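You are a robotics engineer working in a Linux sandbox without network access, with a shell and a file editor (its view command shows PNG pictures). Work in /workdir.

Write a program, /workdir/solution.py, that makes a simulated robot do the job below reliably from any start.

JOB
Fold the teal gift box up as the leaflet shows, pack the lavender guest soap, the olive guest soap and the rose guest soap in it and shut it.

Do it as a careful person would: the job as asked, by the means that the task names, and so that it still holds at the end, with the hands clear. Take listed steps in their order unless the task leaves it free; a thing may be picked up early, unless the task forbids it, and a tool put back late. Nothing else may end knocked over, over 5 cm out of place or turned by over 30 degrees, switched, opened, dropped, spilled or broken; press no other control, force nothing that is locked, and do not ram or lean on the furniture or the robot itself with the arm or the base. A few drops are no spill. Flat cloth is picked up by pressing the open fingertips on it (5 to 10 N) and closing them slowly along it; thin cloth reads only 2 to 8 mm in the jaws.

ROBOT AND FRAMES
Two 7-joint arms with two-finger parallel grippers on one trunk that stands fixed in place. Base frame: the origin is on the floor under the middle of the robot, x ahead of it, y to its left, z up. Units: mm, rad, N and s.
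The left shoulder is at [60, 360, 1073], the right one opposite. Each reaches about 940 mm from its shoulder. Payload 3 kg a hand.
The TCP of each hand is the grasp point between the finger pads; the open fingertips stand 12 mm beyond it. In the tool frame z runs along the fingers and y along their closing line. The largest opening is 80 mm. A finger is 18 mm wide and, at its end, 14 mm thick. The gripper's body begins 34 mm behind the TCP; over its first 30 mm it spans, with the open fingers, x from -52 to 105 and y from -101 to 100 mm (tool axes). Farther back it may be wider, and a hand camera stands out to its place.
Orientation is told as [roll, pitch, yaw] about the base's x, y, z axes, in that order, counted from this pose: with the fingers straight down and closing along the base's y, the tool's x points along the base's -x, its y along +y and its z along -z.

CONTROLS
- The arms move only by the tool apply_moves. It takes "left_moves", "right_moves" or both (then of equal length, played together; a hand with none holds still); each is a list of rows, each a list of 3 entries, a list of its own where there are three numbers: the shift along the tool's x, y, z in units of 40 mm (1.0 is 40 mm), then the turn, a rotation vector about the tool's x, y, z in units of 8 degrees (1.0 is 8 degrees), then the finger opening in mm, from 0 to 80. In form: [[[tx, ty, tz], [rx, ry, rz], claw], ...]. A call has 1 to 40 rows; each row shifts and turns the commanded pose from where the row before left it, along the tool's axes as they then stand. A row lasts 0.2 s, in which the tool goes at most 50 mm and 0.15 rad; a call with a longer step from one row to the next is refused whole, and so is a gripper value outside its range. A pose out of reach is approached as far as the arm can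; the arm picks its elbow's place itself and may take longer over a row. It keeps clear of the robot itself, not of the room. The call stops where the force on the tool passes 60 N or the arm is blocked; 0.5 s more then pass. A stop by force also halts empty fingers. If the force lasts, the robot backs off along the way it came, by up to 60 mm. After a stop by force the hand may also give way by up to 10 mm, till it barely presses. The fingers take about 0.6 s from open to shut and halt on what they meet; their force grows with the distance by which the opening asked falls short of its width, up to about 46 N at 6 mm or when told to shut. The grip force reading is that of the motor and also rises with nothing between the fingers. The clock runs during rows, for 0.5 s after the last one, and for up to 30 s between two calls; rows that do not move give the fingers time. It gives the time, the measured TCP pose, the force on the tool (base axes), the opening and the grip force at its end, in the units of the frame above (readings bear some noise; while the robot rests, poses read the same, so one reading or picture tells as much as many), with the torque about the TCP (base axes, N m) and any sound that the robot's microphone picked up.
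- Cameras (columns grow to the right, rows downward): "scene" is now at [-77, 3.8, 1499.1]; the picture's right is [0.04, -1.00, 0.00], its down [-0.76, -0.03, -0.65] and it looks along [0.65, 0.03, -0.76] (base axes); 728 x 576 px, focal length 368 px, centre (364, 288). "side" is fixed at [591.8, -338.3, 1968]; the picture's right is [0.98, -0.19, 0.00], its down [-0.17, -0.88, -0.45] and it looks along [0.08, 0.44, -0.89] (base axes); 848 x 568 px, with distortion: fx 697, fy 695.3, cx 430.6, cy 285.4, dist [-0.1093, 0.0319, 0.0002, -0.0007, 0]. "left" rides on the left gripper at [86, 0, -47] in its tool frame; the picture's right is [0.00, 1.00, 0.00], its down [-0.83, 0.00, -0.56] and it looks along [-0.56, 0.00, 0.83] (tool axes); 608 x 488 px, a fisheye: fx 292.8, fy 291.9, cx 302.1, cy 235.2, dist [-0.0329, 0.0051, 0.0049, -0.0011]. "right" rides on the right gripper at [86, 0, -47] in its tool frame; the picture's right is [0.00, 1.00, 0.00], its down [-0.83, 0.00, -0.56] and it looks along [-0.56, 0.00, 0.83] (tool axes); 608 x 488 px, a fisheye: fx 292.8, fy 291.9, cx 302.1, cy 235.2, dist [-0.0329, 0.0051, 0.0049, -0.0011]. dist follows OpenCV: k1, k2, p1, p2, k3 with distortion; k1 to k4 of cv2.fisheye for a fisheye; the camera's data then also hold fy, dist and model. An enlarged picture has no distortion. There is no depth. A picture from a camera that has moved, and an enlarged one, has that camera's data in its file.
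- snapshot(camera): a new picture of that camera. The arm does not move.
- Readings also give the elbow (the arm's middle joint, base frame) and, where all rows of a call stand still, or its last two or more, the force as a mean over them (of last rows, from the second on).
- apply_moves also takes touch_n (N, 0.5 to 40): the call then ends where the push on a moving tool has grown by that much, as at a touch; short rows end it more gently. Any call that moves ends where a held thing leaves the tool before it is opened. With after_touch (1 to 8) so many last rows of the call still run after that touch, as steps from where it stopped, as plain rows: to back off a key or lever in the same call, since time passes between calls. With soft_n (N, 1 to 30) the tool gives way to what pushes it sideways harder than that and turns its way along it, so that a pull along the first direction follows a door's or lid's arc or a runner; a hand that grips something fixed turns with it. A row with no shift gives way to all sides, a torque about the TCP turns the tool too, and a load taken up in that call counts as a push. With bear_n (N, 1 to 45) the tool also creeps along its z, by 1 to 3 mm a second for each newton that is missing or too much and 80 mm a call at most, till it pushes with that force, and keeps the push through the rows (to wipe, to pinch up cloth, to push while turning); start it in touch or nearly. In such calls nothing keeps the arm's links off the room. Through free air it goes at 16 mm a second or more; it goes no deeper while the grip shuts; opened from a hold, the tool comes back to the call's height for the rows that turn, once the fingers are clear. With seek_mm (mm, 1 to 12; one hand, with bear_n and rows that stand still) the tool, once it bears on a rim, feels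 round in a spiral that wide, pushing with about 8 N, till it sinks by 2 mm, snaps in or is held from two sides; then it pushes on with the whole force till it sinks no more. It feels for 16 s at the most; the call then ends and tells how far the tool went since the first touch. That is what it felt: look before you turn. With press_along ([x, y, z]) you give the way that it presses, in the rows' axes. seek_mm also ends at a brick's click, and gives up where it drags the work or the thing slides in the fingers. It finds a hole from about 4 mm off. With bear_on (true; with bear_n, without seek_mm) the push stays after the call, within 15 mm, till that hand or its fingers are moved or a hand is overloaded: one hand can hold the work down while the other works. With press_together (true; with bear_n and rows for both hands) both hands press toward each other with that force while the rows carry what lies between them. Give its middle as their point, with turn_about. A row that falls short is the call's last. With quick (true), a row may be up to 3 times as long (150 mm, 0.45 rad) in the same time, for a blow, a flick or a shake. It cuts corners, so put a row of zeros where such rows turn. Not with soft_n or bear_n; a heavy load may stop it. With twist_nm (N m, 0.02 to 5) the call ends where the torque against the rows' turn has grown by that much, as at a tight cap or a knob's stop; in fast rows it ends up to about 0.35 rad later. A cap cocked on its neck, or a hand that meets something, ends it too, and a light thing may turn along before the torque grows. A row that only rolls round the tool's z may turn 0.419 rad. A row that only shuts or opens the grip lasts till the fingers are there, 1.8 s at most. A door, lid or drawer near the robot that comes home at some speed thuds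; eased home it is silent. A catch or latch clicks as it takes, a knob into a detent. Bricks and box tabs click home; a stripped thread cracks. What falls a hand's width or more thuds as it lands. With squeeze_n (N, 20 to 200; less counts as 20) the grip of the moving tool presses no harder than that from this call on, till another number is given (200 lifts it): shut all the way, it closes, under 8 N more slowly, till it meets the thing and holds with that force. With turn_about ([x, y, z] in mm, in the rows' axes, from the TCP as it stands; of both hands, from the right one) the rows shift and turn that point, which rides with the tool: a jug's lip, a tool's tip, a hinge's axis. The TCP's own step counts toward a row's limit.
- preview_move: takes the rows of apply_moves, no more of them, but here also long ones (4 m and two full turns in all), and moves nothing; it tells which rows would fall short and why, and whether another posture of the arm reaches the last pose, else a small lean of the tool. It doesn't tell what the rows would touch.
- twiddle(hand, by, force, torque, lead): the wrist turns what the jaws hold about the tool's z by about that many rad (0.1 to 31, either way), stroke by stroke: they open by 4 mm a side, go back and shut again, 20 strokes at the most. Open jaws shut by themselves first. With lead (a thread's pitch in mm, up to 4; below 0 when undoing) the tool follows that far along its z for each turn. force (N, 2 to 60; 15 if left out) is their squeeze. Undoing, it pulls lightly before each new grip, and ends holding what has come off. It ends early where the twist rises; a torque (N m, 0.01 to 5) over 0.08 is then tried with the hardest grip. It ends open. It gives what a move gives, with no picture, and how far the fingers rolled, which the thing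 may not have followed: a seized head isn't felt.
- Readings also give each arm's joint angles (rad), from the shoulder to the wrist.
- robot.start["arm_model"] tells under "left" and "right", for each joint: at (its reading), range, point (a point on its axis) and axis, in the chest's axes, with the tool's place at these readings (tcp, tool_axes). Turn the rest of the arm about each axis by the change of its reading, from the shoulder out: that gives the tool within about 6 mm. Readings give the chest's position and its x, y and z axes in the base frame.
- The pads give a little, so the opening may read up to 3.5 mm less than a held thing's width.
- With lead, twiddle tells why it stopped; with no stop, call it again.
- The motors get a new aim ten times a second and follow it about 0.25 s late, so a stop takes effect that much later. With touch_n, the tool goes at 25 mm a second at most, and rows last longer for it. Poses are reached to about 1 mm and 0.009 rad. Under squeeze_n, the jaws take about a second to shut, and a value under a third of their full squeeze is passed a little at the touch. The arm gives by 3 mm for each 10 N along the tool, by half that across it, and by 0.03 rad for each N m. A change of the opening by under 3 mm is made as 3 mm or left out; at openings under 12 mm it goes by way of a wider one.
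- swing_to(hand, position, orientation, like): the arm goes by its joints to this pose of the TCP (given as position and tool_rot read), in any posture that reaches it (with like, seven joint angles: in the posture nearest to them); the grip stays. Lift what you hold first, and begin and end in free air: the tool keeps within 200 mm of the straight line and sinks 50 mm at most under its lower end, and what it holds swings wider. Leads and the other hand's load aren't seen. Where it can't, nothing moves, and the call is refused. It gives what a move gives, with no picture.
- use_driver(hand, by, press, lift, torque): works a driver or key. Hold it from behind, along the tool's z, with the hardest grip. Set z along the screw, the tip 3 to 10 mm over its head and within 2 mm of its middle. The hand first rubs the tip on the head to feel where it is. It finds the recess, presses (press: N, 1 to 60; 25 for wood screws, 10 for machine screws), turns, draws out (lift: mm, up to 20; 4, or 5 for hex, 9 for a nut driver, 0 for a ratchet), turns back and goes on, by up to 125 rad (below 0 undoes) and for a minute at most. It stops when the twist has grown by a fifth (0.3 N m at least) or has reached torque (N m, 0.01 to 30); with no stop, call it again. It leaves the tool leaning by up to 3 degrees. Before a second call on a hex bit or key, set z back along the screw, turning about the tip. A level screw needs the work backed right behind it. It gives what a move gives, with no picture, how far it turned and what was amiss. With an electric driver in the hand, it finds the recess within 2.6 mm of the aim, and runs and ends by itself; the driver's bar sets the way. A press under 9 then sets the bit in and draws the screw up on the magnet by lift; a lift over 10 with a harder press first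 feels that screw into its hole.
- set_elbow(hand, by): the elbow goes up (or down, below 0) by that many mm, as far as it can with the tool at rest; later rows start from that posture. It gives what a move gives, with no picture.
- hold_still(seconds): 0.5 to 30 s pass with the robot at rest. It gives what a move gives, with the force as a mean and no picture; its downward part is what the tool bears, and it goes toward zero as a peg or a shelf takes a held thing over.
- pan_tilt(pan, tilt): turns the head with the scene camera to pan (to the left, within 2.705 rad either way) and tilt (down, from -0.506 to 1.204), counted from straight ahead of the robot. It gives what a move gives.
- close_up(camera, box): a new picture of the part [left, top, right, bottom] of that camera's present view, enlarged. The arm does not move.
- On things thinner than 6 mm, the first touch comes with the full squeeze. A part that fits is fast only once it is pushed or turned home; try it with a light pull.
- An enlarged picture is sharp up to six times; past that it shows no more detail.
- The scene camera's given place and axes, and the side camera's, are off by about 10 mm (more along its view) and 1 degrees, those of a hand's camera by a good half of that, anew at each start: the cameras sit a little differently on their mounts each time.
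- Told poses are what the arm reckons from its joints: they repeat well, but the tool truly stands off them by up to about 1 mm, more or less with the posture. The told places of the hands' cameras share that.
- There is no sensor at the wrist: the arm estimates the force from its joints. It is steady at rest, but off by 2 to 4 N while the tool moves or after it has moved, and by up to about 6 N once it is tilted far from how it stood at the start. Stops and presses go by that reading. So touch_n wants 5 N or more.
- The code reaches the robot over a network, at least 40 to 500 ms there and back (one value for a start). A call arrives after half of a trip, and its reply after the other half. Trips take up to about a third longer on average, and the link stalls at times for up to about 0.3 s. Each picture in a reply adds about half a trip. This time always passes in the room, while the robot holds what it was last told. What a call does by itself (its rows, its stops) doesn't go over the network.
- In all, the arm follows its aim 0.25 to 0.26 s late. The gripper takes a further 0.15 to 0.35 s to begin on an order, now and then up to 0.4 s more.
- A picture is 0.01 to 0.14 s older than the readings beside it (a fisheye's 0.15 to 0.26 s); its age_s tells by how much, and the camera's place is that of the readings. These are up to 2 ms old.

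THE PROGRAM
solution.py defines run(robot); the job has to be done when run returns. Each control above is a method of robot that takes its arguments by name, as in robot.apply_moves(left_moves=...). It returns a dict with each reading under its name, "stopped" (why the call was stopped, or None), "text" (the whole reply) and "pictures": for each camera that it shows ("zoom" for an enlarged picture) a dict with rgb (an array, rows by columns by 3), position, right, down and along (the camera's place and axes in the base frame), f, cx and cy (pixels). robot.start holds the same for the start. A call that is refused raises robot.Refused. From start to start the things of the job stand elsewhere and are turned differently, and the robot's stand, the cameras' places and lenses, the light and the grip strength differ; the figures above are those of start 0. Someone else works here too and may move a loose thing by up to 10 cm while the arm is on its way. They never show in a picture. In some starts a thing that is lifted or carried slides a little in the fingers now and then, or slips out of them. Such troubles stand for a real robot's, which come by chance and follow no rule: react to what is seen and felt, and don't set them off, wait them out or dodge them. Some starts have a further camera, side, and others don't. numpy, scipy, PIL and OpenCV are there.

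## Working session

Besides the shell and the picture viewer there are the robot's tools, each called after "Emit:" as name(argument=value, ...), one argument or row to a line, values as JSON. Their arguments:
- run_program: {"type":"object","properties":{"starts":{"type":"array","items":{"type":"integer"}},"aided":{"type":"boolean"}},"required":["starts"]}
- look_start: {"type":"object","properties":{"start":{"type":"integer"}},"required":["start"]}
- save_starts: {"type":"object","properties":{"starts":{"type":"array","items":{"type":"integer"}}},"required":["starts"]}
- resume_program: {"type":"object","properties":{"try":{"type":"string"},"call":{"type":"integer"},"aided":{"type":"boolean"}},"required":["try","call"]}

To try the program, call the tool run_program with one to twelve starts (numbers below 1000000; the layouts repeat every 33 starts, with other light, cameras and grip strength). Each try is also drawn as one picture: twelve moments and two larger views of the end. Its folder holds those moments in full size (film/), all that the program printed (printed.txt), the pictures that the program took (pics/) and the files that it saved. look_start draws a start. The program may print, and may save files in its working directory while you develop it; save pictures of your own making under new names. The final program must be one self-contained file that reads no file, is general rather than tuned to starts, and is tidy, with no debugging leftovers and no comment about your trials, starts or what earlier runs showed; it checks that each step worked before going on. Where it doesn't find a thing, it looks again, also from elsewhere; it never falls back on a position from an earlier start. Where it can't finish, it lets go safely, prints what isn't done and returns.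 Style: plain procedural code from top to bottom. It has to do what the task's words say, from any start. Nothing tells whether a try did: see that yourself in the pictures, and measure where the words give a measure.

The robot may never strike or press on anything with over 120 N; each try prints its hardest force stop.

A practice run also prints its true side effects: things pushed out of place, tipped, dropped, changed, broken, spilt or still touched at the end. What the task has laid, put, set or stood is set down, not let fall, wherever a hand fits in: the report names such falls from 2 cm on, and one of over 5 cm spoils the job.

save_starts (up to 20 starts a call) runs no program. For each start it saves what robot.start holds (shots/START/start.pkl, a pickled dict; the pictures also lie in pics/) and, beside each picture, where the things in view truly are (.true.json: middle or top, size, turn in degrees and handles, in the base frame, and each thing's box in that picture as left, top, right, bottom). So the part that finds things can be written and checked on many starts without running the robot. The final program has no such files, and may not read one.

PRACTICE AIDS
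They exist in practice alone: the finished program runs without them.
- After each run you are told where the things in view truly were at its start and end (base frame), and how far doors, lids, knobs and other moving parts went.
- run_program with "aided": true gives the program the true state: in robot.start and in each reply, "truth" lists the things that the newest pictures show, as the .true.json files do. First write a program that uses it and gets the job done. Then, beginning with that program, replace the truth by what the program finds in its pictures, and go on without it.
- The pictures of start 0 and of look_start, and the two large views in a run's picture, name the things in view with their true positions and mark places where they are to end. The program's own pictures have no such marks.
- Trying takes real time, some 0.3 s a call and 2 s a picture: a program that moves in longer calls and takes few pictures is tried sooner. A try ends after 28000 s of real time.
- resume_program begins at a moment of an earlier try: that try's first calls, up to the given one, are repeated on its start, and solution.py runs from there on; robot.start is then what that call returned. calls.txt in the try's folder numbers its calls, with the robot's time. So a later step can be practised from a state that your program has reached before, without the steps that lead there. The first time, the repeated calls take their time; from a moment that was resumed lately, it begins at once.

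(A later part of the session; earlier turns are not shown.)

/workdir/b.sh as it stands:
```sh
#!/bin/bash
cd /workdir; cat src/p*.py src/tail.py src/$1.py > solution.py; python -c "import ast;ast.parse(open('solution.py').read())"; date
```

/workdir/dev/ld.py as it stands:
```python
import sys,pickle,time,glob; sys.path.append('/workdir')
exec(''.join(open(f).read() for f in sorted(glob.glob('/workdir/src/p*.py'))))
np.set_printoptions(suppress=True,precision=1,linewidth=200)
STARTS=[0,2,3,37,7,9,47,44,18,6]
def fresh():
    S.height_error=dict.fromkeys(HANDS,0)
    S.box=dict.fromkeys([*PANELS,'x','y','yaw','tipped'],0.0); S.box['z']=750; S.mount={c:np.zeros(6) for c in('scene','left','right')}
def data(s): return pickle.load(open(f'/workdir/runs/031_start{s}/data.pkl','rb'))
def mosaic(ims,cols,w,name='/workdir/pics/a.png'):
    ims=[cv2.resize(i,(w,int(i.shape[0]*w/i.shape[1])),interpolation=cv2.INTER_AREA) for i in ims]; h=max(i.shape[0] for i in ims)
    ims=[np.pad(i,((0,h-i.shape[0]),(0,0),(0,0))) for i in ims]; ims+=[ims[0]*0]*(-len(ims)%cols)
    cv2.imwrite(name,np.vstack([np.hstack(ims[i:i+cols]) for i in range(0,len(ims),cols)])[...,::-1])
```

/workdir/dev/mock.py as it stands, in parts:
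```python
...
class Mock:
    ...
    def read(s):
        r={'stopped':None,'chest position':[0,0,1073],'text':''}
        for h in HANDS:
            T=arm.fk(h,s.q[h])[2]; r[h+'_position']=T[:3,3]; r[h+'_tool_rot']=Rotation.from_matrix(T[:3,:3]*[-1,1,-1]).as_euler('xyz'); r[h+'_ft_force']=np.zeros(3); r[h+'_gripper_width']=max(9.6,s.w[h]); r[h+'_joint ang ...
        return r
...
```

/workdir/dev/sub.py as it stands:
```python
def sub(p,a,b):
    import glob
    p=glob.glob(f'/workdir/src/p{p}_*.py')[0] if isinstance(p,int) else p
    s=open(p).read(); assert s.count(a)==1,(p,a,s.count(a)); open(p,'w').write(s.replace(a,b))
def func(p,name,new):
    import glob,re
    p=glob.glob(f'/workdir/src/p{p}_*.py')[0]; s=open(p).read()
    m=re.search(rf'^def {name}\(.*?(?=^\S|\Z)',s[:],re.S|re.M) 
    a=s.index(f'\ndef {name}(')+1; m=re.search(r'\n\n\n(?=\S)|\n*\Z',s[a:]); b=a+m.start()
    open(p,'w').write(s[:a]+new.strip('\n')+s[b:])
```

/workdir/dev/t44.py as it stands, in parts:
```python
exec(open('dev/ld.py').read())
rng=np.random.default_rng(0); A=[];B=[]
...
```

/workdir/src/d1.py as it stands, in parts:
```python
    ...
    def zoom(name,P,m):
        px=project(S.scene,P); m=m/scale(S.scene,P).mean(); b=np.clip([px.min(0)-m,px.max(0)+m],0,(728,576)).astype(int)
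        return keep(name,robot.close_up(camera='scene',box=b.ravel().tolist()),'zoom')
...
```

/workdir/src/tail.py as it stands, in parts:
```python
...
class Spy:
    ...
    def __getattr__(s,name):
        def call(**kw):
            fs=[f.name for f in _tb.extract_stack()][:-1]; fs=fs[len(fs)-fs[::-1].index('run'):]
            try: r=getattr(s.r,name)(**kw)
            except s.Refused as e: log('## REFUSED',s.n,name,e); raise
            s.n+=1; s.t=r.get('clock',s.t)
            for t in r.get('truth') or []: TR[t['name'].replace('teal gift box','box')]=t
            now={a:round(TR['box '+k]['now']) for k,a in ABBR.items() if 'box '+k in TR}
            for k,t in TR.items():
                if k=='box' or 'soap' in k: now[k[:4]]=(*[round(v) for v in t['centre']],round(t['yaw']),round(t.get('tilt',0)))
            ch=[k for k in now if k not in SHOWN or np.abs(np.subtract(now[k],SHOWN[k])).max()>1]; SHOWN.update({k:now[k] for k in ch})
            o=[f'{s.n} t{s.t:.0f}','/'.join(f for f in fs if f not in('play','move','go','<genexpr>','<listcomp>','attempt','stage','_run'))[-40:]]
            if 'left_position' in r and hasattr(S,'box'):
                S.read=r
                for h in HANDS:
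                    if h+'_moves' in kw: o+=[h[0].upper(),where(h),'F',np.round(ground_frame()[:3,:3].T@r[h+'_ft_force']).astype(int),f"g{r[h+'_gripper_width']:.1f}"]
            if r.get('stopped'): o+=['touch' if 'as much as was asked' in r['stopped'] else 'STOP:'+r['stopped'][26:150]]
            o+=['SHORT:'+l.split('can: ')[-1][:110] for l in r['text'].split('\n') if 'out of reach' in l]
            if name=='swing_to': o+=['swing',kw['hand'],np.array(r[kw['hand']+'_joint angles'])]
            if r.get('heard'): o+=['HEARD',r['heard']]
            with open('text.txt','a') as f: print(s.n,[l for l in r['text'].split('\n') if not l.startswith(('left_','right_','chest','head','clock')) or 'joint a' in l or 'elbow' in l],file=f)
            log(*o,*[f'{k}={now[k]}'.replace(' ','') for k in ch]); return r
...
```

```bash
cd /workdir && ls runs/079_start684 runs/079_start684/film; sed -n '1,3p;200,203p' runs/079_start684/calls.txt | cut -c1-260; ls runs/079_start684/pics/*zoom.png | tail -32 | xargs -n1 basename | tr '\n' ' '; python - <<'E'
exec(open('dev/ld.py').read())
fs=sorted(glob.glob('runs/079_start684/pics/*zoom.png')); fs=[f for f in fs if int(f[-12:-9])>200]
sel=[];last=0
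for f in fs:
    n=int(f[-12:-9])
    if n-last>6: sel.append(f)
    last=n
ims=[]
for f in sel[-16:]:
    im=cv2.imread(f)[...,::-1].copy(); cv2.putText(im,f[-12:-9],(10,50),0,1.6,(255,255,0),3); ims.append(im)
mosaic(ims,4,440)
E
```

```text
runs/079_start684:
calls.txt
film
film.png
pics
printed.txt
solution.py

runs/079_start684/film:
00_0s.png
01_43s.png
02_92s.png
03_142s.png
04_198s.png
05_316s.png
06_437s.png
07_671s.png
08_790s.png
09_928s.png
10_1142s.png
11_1267s.png
1 2.6 s apply_moves
2 4.5 s apply_moves
3 11.0 s swing_to
200 449.4 s apply_moves
201 450.8 s apply_moves
202 452.9 s apply_moves
203 454.5 s apply_moves
367_zoom.png 380_zoom.png 406_zoom.png 432_zoom.png 458_zoom.png 471_zoom.png 482_zoom.png 483_zoom.png 484_zoom.png 485_zoom.png 499_zoom.png 507_zoom.png 508_zoom.png 509_zoom.png 510_zoom.png 525_zoom.png 533_zoom.png 534_zoom.png 535_zoom.png 550_zoom.png 558_zoom.png 559_zoom.png 560_zoom.png 561_zoom.png 562_zoom.png 591_zoom.png 592_zoom.png 604_zoom.png 615_zoom.png 616_zoom.png 618_zoom.png 619_zoom.png 
```

View /workdir/pics/a.png

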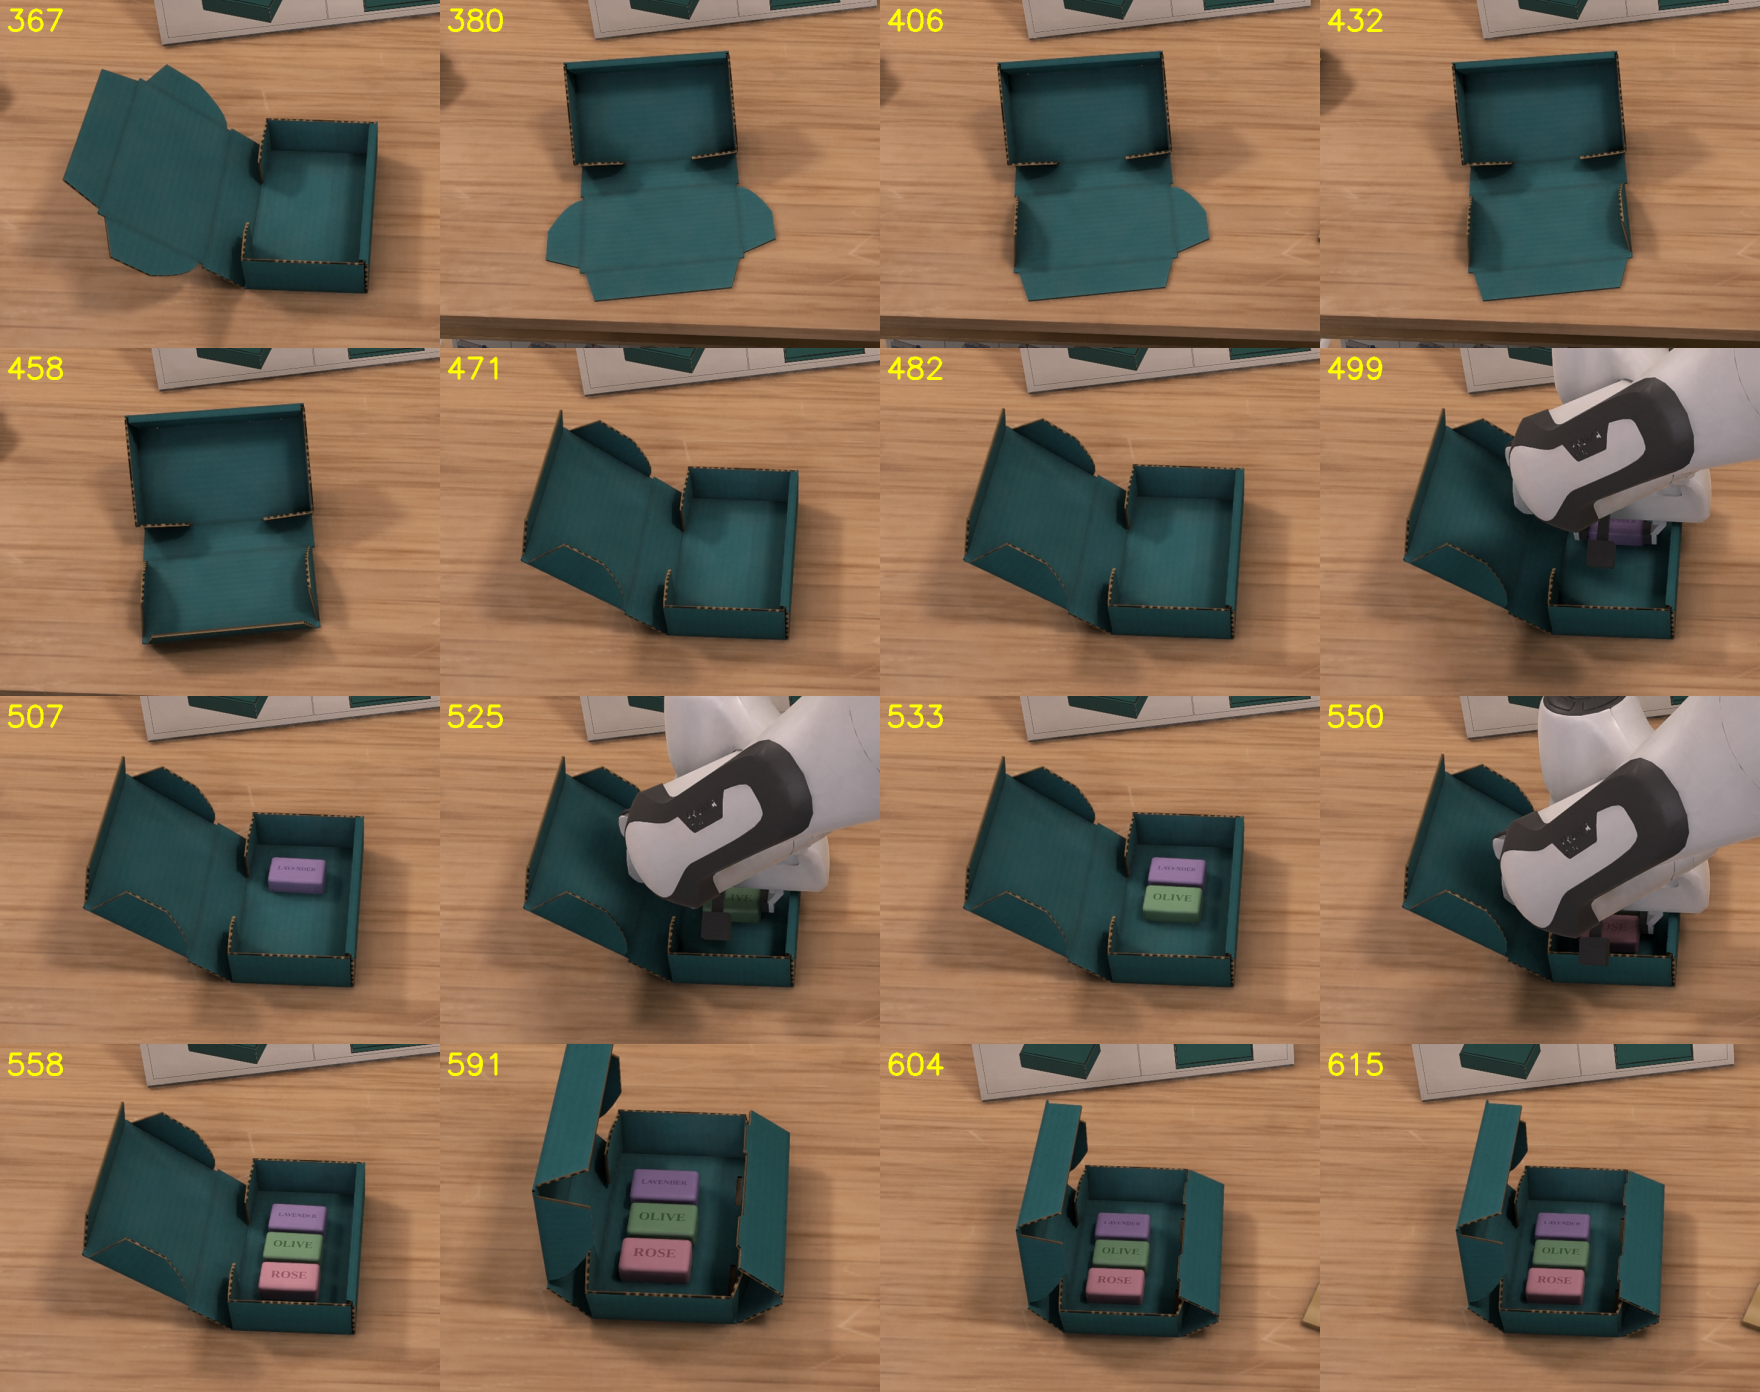

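```bash
cd /workdir && python - <<'E'
exec(open('dev/sub.py').read())
sub('src/tail.py',"if k=='box' or 'soap' in k: now[k[:4]]=(*[round(v) for v in t['centre']],round(t['yaw']),","if k=='box' or 'soap' in k or 'towel' in k: now[k[:4]]=(*[round(v) for v in t['centre']],round(t.get('yaw') or 0),")
sub('src/tail.py',"np.abs(np.subtract(now[k],SHOWN[k])).max()>1]","np.abs(np.subtract(now[k],SHOWN[k])).max()>(k not in('WT','IW'))]")
E
./b.sh m1
```

```text
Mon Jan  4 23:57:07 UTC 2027
```

Emit:
run_program(
  starts=[684,29,25,27,31],
  aided=true,
)

```text
start 684: the program ran to its end; ended at 1203 s after 544 calls; force stops 0; side effects: none; picture: runs/080_start684/film.png
truly, at the start (base frame, mm): teal gift box middle [554.0, 115.0, 750.0], turned -106.0 degrees; lavender guest soap middle [486.0, -263.0, 769.0], turned -18.0 degrees; teal gift box inside top [556.0, 114.0, 751.0], turned -106.0 degrees; olive guest soap middle [511.0, -196.0, 769.0], turned -21.0 degrees; rose guest soap middle [537.0, -128.0, 769.0], turned -24.0 degrees; hand towel middle [557.0, -469.0, 1181.0], its own corners [[436.0, -474.0, 1053.0], [675.0, -479.0, 1055.0], [672.0, -456.0, 1063.0], [439.0, -463.0, 1064.0]], 6% lying open; soap drying board middle [511.0, -196.0, 753.0], turned -21.0 degrees; teal gift box left side middle [587.0, 231.0, 750.0], turned to 0.0 degrees (shut 90.0, open 0.0); teal gift box left back ear middle [669.0, 207.0, 750.0], turned to 0.0 degrees (shut 90.0, open 0.0); teal gift box left front ear middle [503.0, 255.0, 750.0], turned to -0.0 degrees (shut 90.0, open 0.0); teal gift box back wall middle [636.0, 91.0, 750.0], turned to -0.0 degrees (shut 90.0, open 0.0); teal gift box front wall middle [472.0, 138.0, 750.0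], turned to -0.0 degrees (shut 90.0, open 0.0); teal gift box left lid wing middle [747.0, 173.0, 750.0], turned to 0.0 degrees (shut 90.0, open 0.0); teal gift box wall top middle [445.0, 146.0, 750.0], turned to -0.0 degrees (shut 90.0, open 0.0); teal gift box inner wall middle [419.0, 153.0, 750.0], turned to -0.0 degrees (shut 90.0, open 0.0); teal gift box right back ear middle [603.0, -25.0, 750.0], turned to 0.0 degrees (shut 90.0, open 0.0)
truly, at the end (base frame, mm): teal gift box middle [560.0, 109.0, 750.0], turned 1.0 degrees; lavender guest soap middle [601.0, 116.0, 762.0], turned -90.0 degrees; teal gift box inside top [560.0, 111.0, 751.0], turned 1.0 degrees; olive guest soap middle [560.0, 117.0, 762.0], turned -91.0 degrees; rose guest soap middle [518.0, 118.0, 762.0], turned -90.0 degrees; hand towel middle [557.0, -469.0, 1181.0], its own corners [[436.0, -474.0, 1053.0], [675.0, -479.0, 1055.0], [672.0, -456.0, 1063.0], [439.0, -463.0, 1064.0]], 6% lying open; soap drying board middle [511.0, -196.0, 753.0], turned -21.0 degrees; teal gift box left back ear middle [490.0, 167.0, 774.0], turned to 89.8 degrees (shut 90.0, open 0.0)
truly, parts that move: teal gift box left side turns from 90 (shut) to 0 (open) degrees: 0 at the start, 0 to 132 on the way, 89.5 at the end; teal gift box left back ear turns from 90 (shut) to 0 (open) degrees: 0 at the start, 0 to 149.1 on the way, 89.8 at the end; teal gift box left front ear turns from 90 (shut) to 0 (open) degrees: -0 at the start, -0 to 129 on the way, 89.6 at the end; teal gift box back wall turns from 90 (shut) to 0 (open) degrees: -0 at the start, -0.6 to 90.5 on the way, 90.3 at the end; teal gift box front wall turns from 90 (shut) to 0 (open) degrees: -0 at the start, -0 to 95.4 on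 the way, 89.4 at the end; teal gift box left lid wing turns from 90 (shut) to 0 (open) degrees: 0 at the start, 0 to 171.2 on the way, 100.1 at the end; teal gift box wall top turns from 90 (shut) to 0 (open) degrees: -0 at the start, -0 to 86.8 on the way, 86.5 at the end; teal gift box inner wall turns from 90 (shut) to 0 (open) degrees: -0 at the start, -0 to 118.2 on the way, 92.7 at the end
The box is folded, packed and shut.

start 29: the program ran to its end; ended at 1360 s after 576 calls; force stops 0; side effects: none; picture: runs/080_start29/film.png
truly, at the start (base frame, mm): teal gift box middle [603.0, 430.0, 734.0], turned 48.0 degrees; lavender guest soap middle [666.0, 162.0, 753.0], turned -152.0 degrees; teal gift box inside top [602.0, 431.0, 735.0], turned 48.0 degrees; olive guest soap middle [696.0, 96.0, 753.0], turned -155.0 degrees; rose guest soap middle [726.0, 31.0, 753.0], turned -158.0 degrees; teal gift box left lid wing middle [404.0, 462.0, 734.0], turned to 0.0 degrees (shut 90.0, open 0.0); teal gift box left back ear middle [459.0, 398.0, 734.0], turned to 0.0 degrees (shut 90.0, open 0.0); teal gift box back wall middle [539.0, 488.0, 734.0], turned to -0.0 degrees (shut 90.0, open 0.0); teal gift box lid middle [480.0, 542.0, 734.0], turned to -0.0 degrees (shut 90.0, open 0.0); teal gift box left side middle [522.0, 341.0, 734.0], turned to 0.0 degrees (shut 90.0, open 0.0); teal gift box lid flap middle [423.0, 593.0, 734.0], turned to 0.0 degrees (shut 90.0, open 0.0); teal gift box right lid wing middle [551.0, 625.0, 734.0], turned to 0.0 degrees (shut 90.0, open 0.0); teal gift box right back ear middle [621.0, 577.0, 734.0], turned to 0.0 degrees (shut 90.0, open 0.0); teal gift box left front ear middle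 [587.0, 282.0, 734.0], turned to -0.0 degrees (shut 90.0, open 0.0); teal gift box front wall middle [666.0, 373.0, 734.0], turned to -0.0 degrees (shut 90.0, open 0.0); hand towel middle [689.0, -209.0, 1165.0], its own corners [[573.0, -243.0, 1037.0], [806.0, -190.0, 1039.0], [798.0, -168.0, 1047.0], [573.0, -232.0, 1048.0]], 6% lying open
truly, at the end (base frame, mm): teal gift box middle [485.0, 233.0, 734.0], turned 13.0 degrees; lavender guest soap middle [523.0, 248.0, 746.0], turned -78.0 degrees; teal gift box inside top [485.0, 235.0, 735.0], turned 13.0 degrees; olive guest soap middle [482.0, 238.0, 746.0], turned -78.0 degrees; rose guest soap middle [439.0, 229.0, 746.0], turned -77.0 degrees; hand towel middle [689.0, -209.0, 1165.0], its own corners [[573.0, -243.0, 1037.0], [806.0, -190.0, 1039.0], [798.0, -168.0, 1047.0], [573.0, -232.0, 1048.0]], 6% lying open; teal gift box left back ear middle [404.0, 274.0, 758.0], turned to 89.5 degrees (shut 90.0, open 0.0); teal gift box back wall middle [471.0, 294.0, 758.0], turned to 87.6 degrees (shut 90.0, open 0.0); teal gift box lid middle [484.0, 240.0, 779.0], turned to 95.3 degrees (shut 90.0, open 0.0); teal gift box right back ear middle [540.0, 306.0, 758.0], turned to 89.5 degrees (shut 90.0, open 0.0); teal gift box left lid wing middle [397.0, 217.0, 762.0], turned to 99.2 degrees (shut 90.0, open 0.0); teal gift box left side middle [391.0, 211.0, 758.0], turned to 89.7 degrees (shut 90.0, open 0.0); teal gift box right lid wing middle [571.0, 258.0, 762.0], turned to 99.2 degrees (shut 90.0, open 0.0); teal gift box wall top middle [499.0, 176.0, 782.0], turned to 89.6 degrees (shut 90.0, open 0.0); teal gift box right side middle [579.0, 255.0, 758.0], turned to 89.7 degrees (shut 90.0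, open 0.0); teal gift box left front ear middle [433.0, 161.0, 758.0], turned to 89.6 degrees (shut 90.0, open 0.0)
truly, parts that move: teal gift box left lid wing turns from 90 (shut) to 0 (open) degrees: 0 at the start, 0 to 169.8 on the way, 99.2 at the end; teal gift box left back ear turns from 90 (shut) to 0 (open) degrees: 0 at the start, 0 to 148.7 on the way, 89.5 at the end; teal gift box back wall turns from 90 (shut) to 0 (open) degrees: -0 at the start, -0.5 to 90.5 on the way, 87.6 at the end; teal gift box lid turns from 90 (shut) to 0 (open) degrees: -0 at the start, -0.5 to 95.3 on the way, 95.3 at the end; teal gift box left side turns from 90 (shut) to 0 (open) degrees: 0 at the start, 0 to 132.9 on the way, 89.7 at the end; teal gift box lid flap turns from 90 (shut) to 0 (open) degrees: 0 at the start, 0 to 114.5 on the way, 84.4 at the end; teal gift box right lid wing turns from 90 (shut) to 0 (open) degrees: 0 at the start, 0 to 170.8 on the way, 99.2 at the end; teal gift box right back ear turns from 90 (shut) to 0 (open) degrees: 0 at the start, 0 to 152.1 on the way, 89.5 at the end
The box is folded, packed and shut.

start 25: the program ran to its end; ended at 1203 s after 557 calls; force stops 0; side effects: none; picture: runs/080_start25/film.png
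truly, at the start (base frame, mm): teal gift box middle [676.0, 58.0, 736.0], turned 2.0 degrees; lavender guest soap middle [627.0, -171.0, 755.0], turned -170.0 degrees; teal gift box inside top [676.0, 60.0, 738.0], turned 2.0 degrees; olive guest soap middle [635.0, -243.0, 755.0], turned -173.0 degrees; rose guest soap middle [643.0, -314.0, 755.0], turned -176.0 degrees; hand towel middle [513.0, -522.0, 1168.0], its own corners [[394.0, -497.0, 1040.0], [624.0, -561.0, 1041.0], [628.0, -538.0, 1050.0], [400.0, -487.0, 1051.0]], 6% lying open; teal gift box lid middle [672.0, 224.0, 736.0], turned to -0.0 degrees (shut 90.0, open 0.0); teal gift box lid flap middle [670.0, 300.0, 736.0], turned to 0.0 degrees (shut 90.0, open 0.0); teal gift box left lid wing middle [562.0, 224.0, 736.0], turned to 0.0 degrees (shut 90.0, open 0.0); soap drying board middle [635.0, -243.0, 740.0], turned -173.0 degrees; teal gift box back wall middle [674.0, 144.0, 736.0], turned to -0.0 degrees (shut 90.0, open 0.0); teal gift box right lid wing middle [781.0, 230.0, 736.0], turned to 0.0 degrees (shut 90.0, open 0.0); teal gift box left back ear middle [553.0, 140.0, 736.0], turned to 0.0 degrees (shut 90.0, open 0.0); teal gift box right back ear middle [794.0, 147.0, 736.0], turned to 0.0 degrees (shut 90.0, open 0.0); teal gift box left side middle [555.0, 55.0, 736.0], turned to 0.0 degrees (shut 90.0, open 0.0); teal gift box right side middle [797.0, 61.0, 736.0], turned to 0.0 degrees (shut 90.0, open 0.0)
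truly, at the end (base frame, mm): teal gift box middle [600.0, 55.0, 736.0], turned -15.0 degrees; lavender guest soap middle [640.0, 51.0, 748.0], turned 75.0 degrees; teal gift box inside top [600.0, 57.0, 738.0], turned -15.0 degrees; olive guest soap middle [597.0, 63.0, 748.0], turned 74.0 degrees; rose guest soap middle [556.0, 75.0, 748.0], turned 74.0 degrees; hand towel middle [488.0, -534.0, 1168.0], its own corners [[368.0, -515.0, 1040.0], [600.0, -568.0, 1042.0], [605.0, -544.0, 1049.0], [374.0, -502.0, 1050.0]], 6% lying open
truly, parts that move: teal gift box lid turns from 90 (shut) to 0 (open) degrees: -0 at the start, -0.4 to 95.2 on the way, 95.2 at the end; teal gift box lid flap turns from 90 (shut) to 0 (open) degrees: 0 at the start, 0 to 114.9 on the way, 84.4 at the end; teal gift box left lid wing turns from 90 (shut) to 0 (open) degrees: 0 at the start, 0 to 169.3 on the way, 98.1 at the end; teal gift box back wall turns from 90 (shut) to 0 (open) degrees: -0 at the start, -0.6 to 90.5 on the way, 87.6 at the end; teal gift box right lid wing turns from 90 (shut) to 0 (open) degrees: 0 at the start, 0 to 170.3 on the way, 98 at the end; teal gift box left back ear turns from 90 (shut) to 0 (open) degrees: 0 at the start, -0.2 to 149.2 on the way, 89.5 at the end; teal gift box right back ear turns from 90 (shut) to 0 (open) degrees: 0 at the start, 0 to 150.2 on the way, 89.5 at the end; teal gift box left side turns from 90 (shut) to 0 (open) degrees: 0 at the start, 0 to 134.2 on the way, 89.7 at the end
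The box is folded, packed and shut.

start 27: the program ran to its end; ended at 1103 s after 539 calls; force stops 0; side effects: none; picture: runs/080_start27/film.png
truly, at the start (base frame, mm): teal gift box middle [548.0, 308.0, 739.0], turned -32.0 degrees; lavender guest soap middle [579.0, 71.0, 758.0], turned -102.0 degrees; teal gift box inside top [549.0, 309.0, 741.0], turned -32.0 degrees; olive guest soap middle [649.0, 52.0, 758.0], turned -105.0 degrees; rose guest soap middle [718.0, 33.0, 758.0], turned -108.0 degrees; hand towel middle [644.0, -289.0, 1171.0], its own corners [[525.0, -311.0, 1043.0], [762.0, -281.0, 1044.0], [756.0, -259.0, 1053.0], [526.0, -300.0, 1054.0]], 6% lying open; teal gift box left side middle [446.0, 372.0, 739.0], turned to 0.0 degrees (shut 90.0, open 0.0); teal gift box left back ear middle [491.0, 444.0, 739.0], turned to 0.0 degrees (shut 90.0, open 0.0); teal gift box left front ear middle [400.0, 298.0, 739.0], turned to -0.0 degrees (shut 90.0, open 0.0); soap drying board middle [649.0, 52.0, 743.0], turned -105.0 degrees; teal gift box back wall middle [594.0, 381.0, 739.0], turned to -0.0 degrees (shut 90.0, open 0.0); teal gift box front wall middle [503.0, 235.0, 739.0], turned to -0.0 degrees (shut 90.0, open 0.0); teal gift box wall top middle [488.0, 212.0, 739.0], turned to -0.0 degrees (shut 90.0, open 0.0); teal gift box left lid wing middle [545.0, 509.0, 739.0], turned to 0.0 degrees (shut 90.0, open 0.0); teal gift box inner wall middle [474.0, 189.0, 739.0], turned to -0.0 degrees (shut 90.0, open 0.0); teal gift box lid middle [636.0, 449.0, 739.0], turned to -0.0 degrees (shut 90.0, open 0.0)
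truly, at the end (base frame, mm): teal gift box middle [471.0, 241.0, 739.0], turned 6.0 degrees; lavender guest soap middle [512.0, 252.0, 751.0], turned -84.0 degrees; teal gift box inside top [470.0, 243.0, 741.0], turned 6.0 degrees; olive guest soap middle [471.0, 248.0, 751.0], turned -84.0 degrees; rose guest soap middle [430.0, 243.0, 751.0], turned -85.0 degrees; hand towel middle [644.0, -289.0, 1171.0], its own corners [[525.0, -311.0, 1043.0], [762.0, -281.0, 1044.0], [756.0, -259.0, 1053.0], [526.0, -300.0, 1054.0]], 6% lying open; teal gift box left back ear middle [395.0, 292.0, 763.0], turned to 89.5 degrees (shut 90.0, open 0.0); teal gift box back wall middle [464.0, 303.0, 764.0], turned to 87.6 degrees (shut 90.0, open 0.0); teal gift box lid middle [470.0, 248.0, 784.0], turned to 95.4 degrees (shut 90.0, open 0.0); teal gift box left lid wing middle [381.0, 237.0, 767.0], turned to 99.5 degrees (shut 90.0, open 0.0); teal gift box left side middle [374.0, 231.0, 764.0], turned to 89.8 degrees (shut 90.0, open 0.0); teal gift box right back ear middle [534.0, 306.0, 763.0], turned to 89.5 degrees (shut 90.0, open 0.0); teal gift box wall top middle [476.0, 183.0, 787.0], turned to 90.0 degrees (shut 90.0, open 0.0); teal gift box right lid wing middle [560.0, 255.0, 767.0], turned to 96.7 degrees (shut 90.0, open 0.0); teal gift box left front ear middle [409.0, 176.0, 764.0], turned to 89.6 degrees (shut 90.0, open 0.0); teal gift box right side middle [567.0, 251.0, 764.0], turned to 89.8 degrees (shut 90.0, open 0.0)
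truly, parts that move: teal gift box left side turns from 90 (shut) to 0 (open) degrees: 0 at the start, 0 to 133 on the way, 89.8 at the end; teal gift box left back ear turns from 90 (shut) to 0 (open) degrees: 0 at the start, 0 to 149.1 on the way, 89.5 at the end; teal gift box left front ear turns from 90 (shut) to 0 (open) degrees: -0 at the start, -0 to 129 on the way, 89.6 at the end; teal gift box back wall turns from 90 (shut) to 0 (open) degrees: -0 at the start, -0.7 to 90.5 on the way, 87.6 at the end; teal gift box front wall turns from 90 (shut) to 0 (open) degrees: -0 at the start, -0 to 90.5 on the way, 89.4 at the end; teal gift box wall top turns from 90 (shut) to 0 (open) degrees: -0 at the start, -1.5 to 98 on the way, 90 at the end; teal gift box left lid wing turns from 90 (shut) to 0 (open) degrees: 0 at the start, -0.1 to 171.4 on the way, 99.5 at the end; teal gift box inner wall turns from 90 (shut) to 0 (open) degrees: -0 at the start, -1.9 to 111.5 on the way, 89.2 at the end
pack_soap: the fingers did not get the olive soap
The box is folded, packed and shut.

start 31: the program ran to its end; ended at 948 s after 480 calls; force stops 0; side effects: none; picture: runs/080_start31/film.png
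truly, at the start (base frame, mm): teal gift box middle [480.0, 136.0, 746.0], turned -99.0 degrees; lavender guest soap middle [604.0, -171.0, 765.0], turned 110.0 degrees; teal gift box inside top [482.0, 136.0, 747.0], turned -99.0 degrees; olive guest soap middle [535.0, -192.0, 765.0], turned 107.0 degrees; rose guest soap middle [466.0, -213.0, 765.0], turned 104.0 degrees; hand towel middle [527.0, -481.0, 1177.0], its own corners [[406.0, -482.0, 1049.0], [644.0, -493.0, 1051.0], [643.0, -470.0, 1059.0], [409.0, -471.0, 1060.0]], 6% lying open; teal gift box left lid wing middle [664.0, 218.0, 746.0], turned to 0.0 degrees (shut 90.0, open 0.0); teal gift box lid middle [644.0, 110.0, 746.0], turned to -0.0 degrees (shut 90.0, open 0.0); teal gift box lid flap middle [719.0, 99.0, 746.0], turned to 0.0 degrees (shut 90.0, open 0.0); teal gift box left back ear middle [583.0, 242.0, 746.0], turned to 0.0 degrees (shut 90.0, open 0.0); teal gift box back wall middle [565.0, 123.0, 746.0], turned to -0.0 degrees (shut 90.0, open 0.0); soap drying board middle [535.0, -192.0, 749.0], turned 107.0 degrees; teal gift box right lid wing middle [630.0, 2.0, 746.0], turned to 0.0 degrees (shut 90.0, open 0.0); teal gift box left side middle [499.0, 256.0, 746.0], turned to 0.0 degrees (shut 90.0, open 0.0); teal gift box right back ear middle [546.0, 4.0, 746.0], turned to 0.0 degrees (shut 90.0, open 0.0); teal gift box right side middle [461.0, 17.0, 746.0], turned to 0.0 degrees (shut 90.0, open 0.0)
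truly, at the end (base frame, mm): teal gift box middle [551.0, 88.0, 746.0], turned 5.0 degrees; lavender guest soap middle [591.0, 98.0, 758.0], turned 94.0 degrees; teal gift box inside top [551.0, 90.0, 747.0], turned 5.0 degrees; olive guest soap middle [549.0, 95.0, 758.0], turned 95.0 degrees; rose guest soap middle [507.0, 92.0, 758.0], turned 94.0 degrees; hand towel middle [522.0, -485.0, 1177.0], its own corners [[401.0, -488.0, 1050.0], [639.0, -497.0, 1051.0], [638.0, -472.0, 1059.0], [404.0, -476.0, 1060.0]], 6% lying open; soap drying board middle [535.0, -192.0, 749.0], turned 107.0 degrees
truly, parts that move: teal gift box left lid wing turns from 90 (shut) to 0 (open) degrees: 0 at the start, 0 to 169.9 on the way, 99.5 at the end; teal gift box lid turns from 90 (shut) to 0 (open) degrees: -0 at the start, -0.4 to 91.6 on the way, 91.6 at the end; teal gift box lid flap turns from 90 (shut) to 0 (open) degrees: 0 at the start, 0 to 115.1 on the way, 88.7 at the end; teal gift box left back ear turns from 90 (shut) to 0 (open) degrees: 0 at the start, 0 to 149.5 on the way, 89.8 at the end; teal gift box back wall turns from 90 (shut) to 0 (open) degrees: -0 at the start, -0.6 to 90.5 on the way, 90.3 at the end; teal gift box right lid wing turns from 90 (shut) to 0 (open) degrees: 0 at the start, 0 to 170.2 on the way, 97.9 at the end; teal gift box left side turns from 90 (shut) to 0 (open) degrees: 0 at the start, 0 to 133.3 on the way, 89.4 at the end; teal gift box right back ear turns from 90 (shut) to 0 (open) degrees: 0 at the start, 0 to 151.2 on the way, 89.8 at the end
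The box is folded, packed and shut.
```

```bash
cd /workdir && ls runs | tail -30 && wc -l src/*.py && cat f.sh b.sh r.sh
```

```text
076_start694
076_start701
077_start672
077_start673
077_start674
077_start675
077_start676
077_start677
077_start678
077_start679
077_start680
077_start681
077_start682
077_start683
078_start682
079_start25
079_start26
079_start27
079_start28
079_start29
079_start30
079_start31
079_start32
079_start684
079_start727
080_start25
080_start27
080_start29
080_start31
080_start684
     35 src/d1.py
      1 src/m1.py
      9 src/m2.py
      8 src/m3.py
    326 src/p1_base.py
    217 src/p2_vision.py
    157 src/p3_table.py
    151 src/p4_look.py
    263 src/p5_walls.py
    159 src/p6_lid.py
    279 src/p7_soaps.py
     58 src/p8_run.py
     71 src/tail.py
   1734 total
#!/bin/bash
cd /workdir; python - <<'F'
import glob,ast,re
s=''.join(open(f).read().strip('\n')+'\n\n\n' for f in sorted(glob.glob('src/p*.py'))).rstrip('\n')+'\n'
open('solution.py','w').write(s); t=ast.parse(s)
print(s.count('\n'),'lines; long:',[i+1 for i,l in enumerate(s.split('\n')) if len(l)>120])
names=[n.name for n in t.body if isinstance(n,(ast.FunctionDef,ast.ClassDef))]+[x.id for n in t.body if isinstance(n,ast.Assign) for x in n.targets]
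print('unused',[n for n in names if len(re.findall(rf'\b{n}\b',s))<2],'dups',{n for n in names if names.count(n)>1})
for f in ast.walk(t):
    if isinstance(f,ast.FunctionDef):
        st={n.id for n in ast.walk(f) if isinstance(n,ast.Name) and isinstance(n.ctx,ast.Store)}|{a.arg for a in f.args.args}; ld={n.id for n in ast.walk(f) if isinstance(n,ast.Name) and isinstance(n.ctx,ast.Load)}
        if st-ld-{'_'}: print('unused local',f.name,st-ld)
        if st&set(names): print('shadows',f.name,st&set(names))
print([l for l in s.split('\n') if re.search(r'open\(|truth|pickle|debug|TODO',l)])
F
#!/bin/bash
cd /workdir; cat src/p*.py src/tail.py src/$1.py > solution.py; python -c "import ast;ast.parse(open('solution.py').read())"; date
#!/bin/bash
# r.sh try-folder first-step [last-step] ['extra statements']   (resumes after the step before first-step)
cd /workdir; python - "$@" <<'F'
import sys,zlib,re
d,first=sys.argv[1],int(sys.argv[2]); last=int(sys.argv[3]) if len(sys.argv)>3 else 99
n=int(re.search(rf'## done {first-1} \w+ (\d+)',open(f'runs/{d}/log.txt').read())[1])
z=zlib.compress(open(f'runs/{d}/state{n:03d}.pkl','rb').read())
open('src/m2.py','w').write(f"STATE=_pickle.loads(__import__('zlib').decompress({z!r})); FIRST={first}; LAST={last}; N0={n}\n"+(sys.argv[4] if len(sys.argv)>4 else '')+'\n')
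print('resume',d,n)
F
./b.sh m2
```

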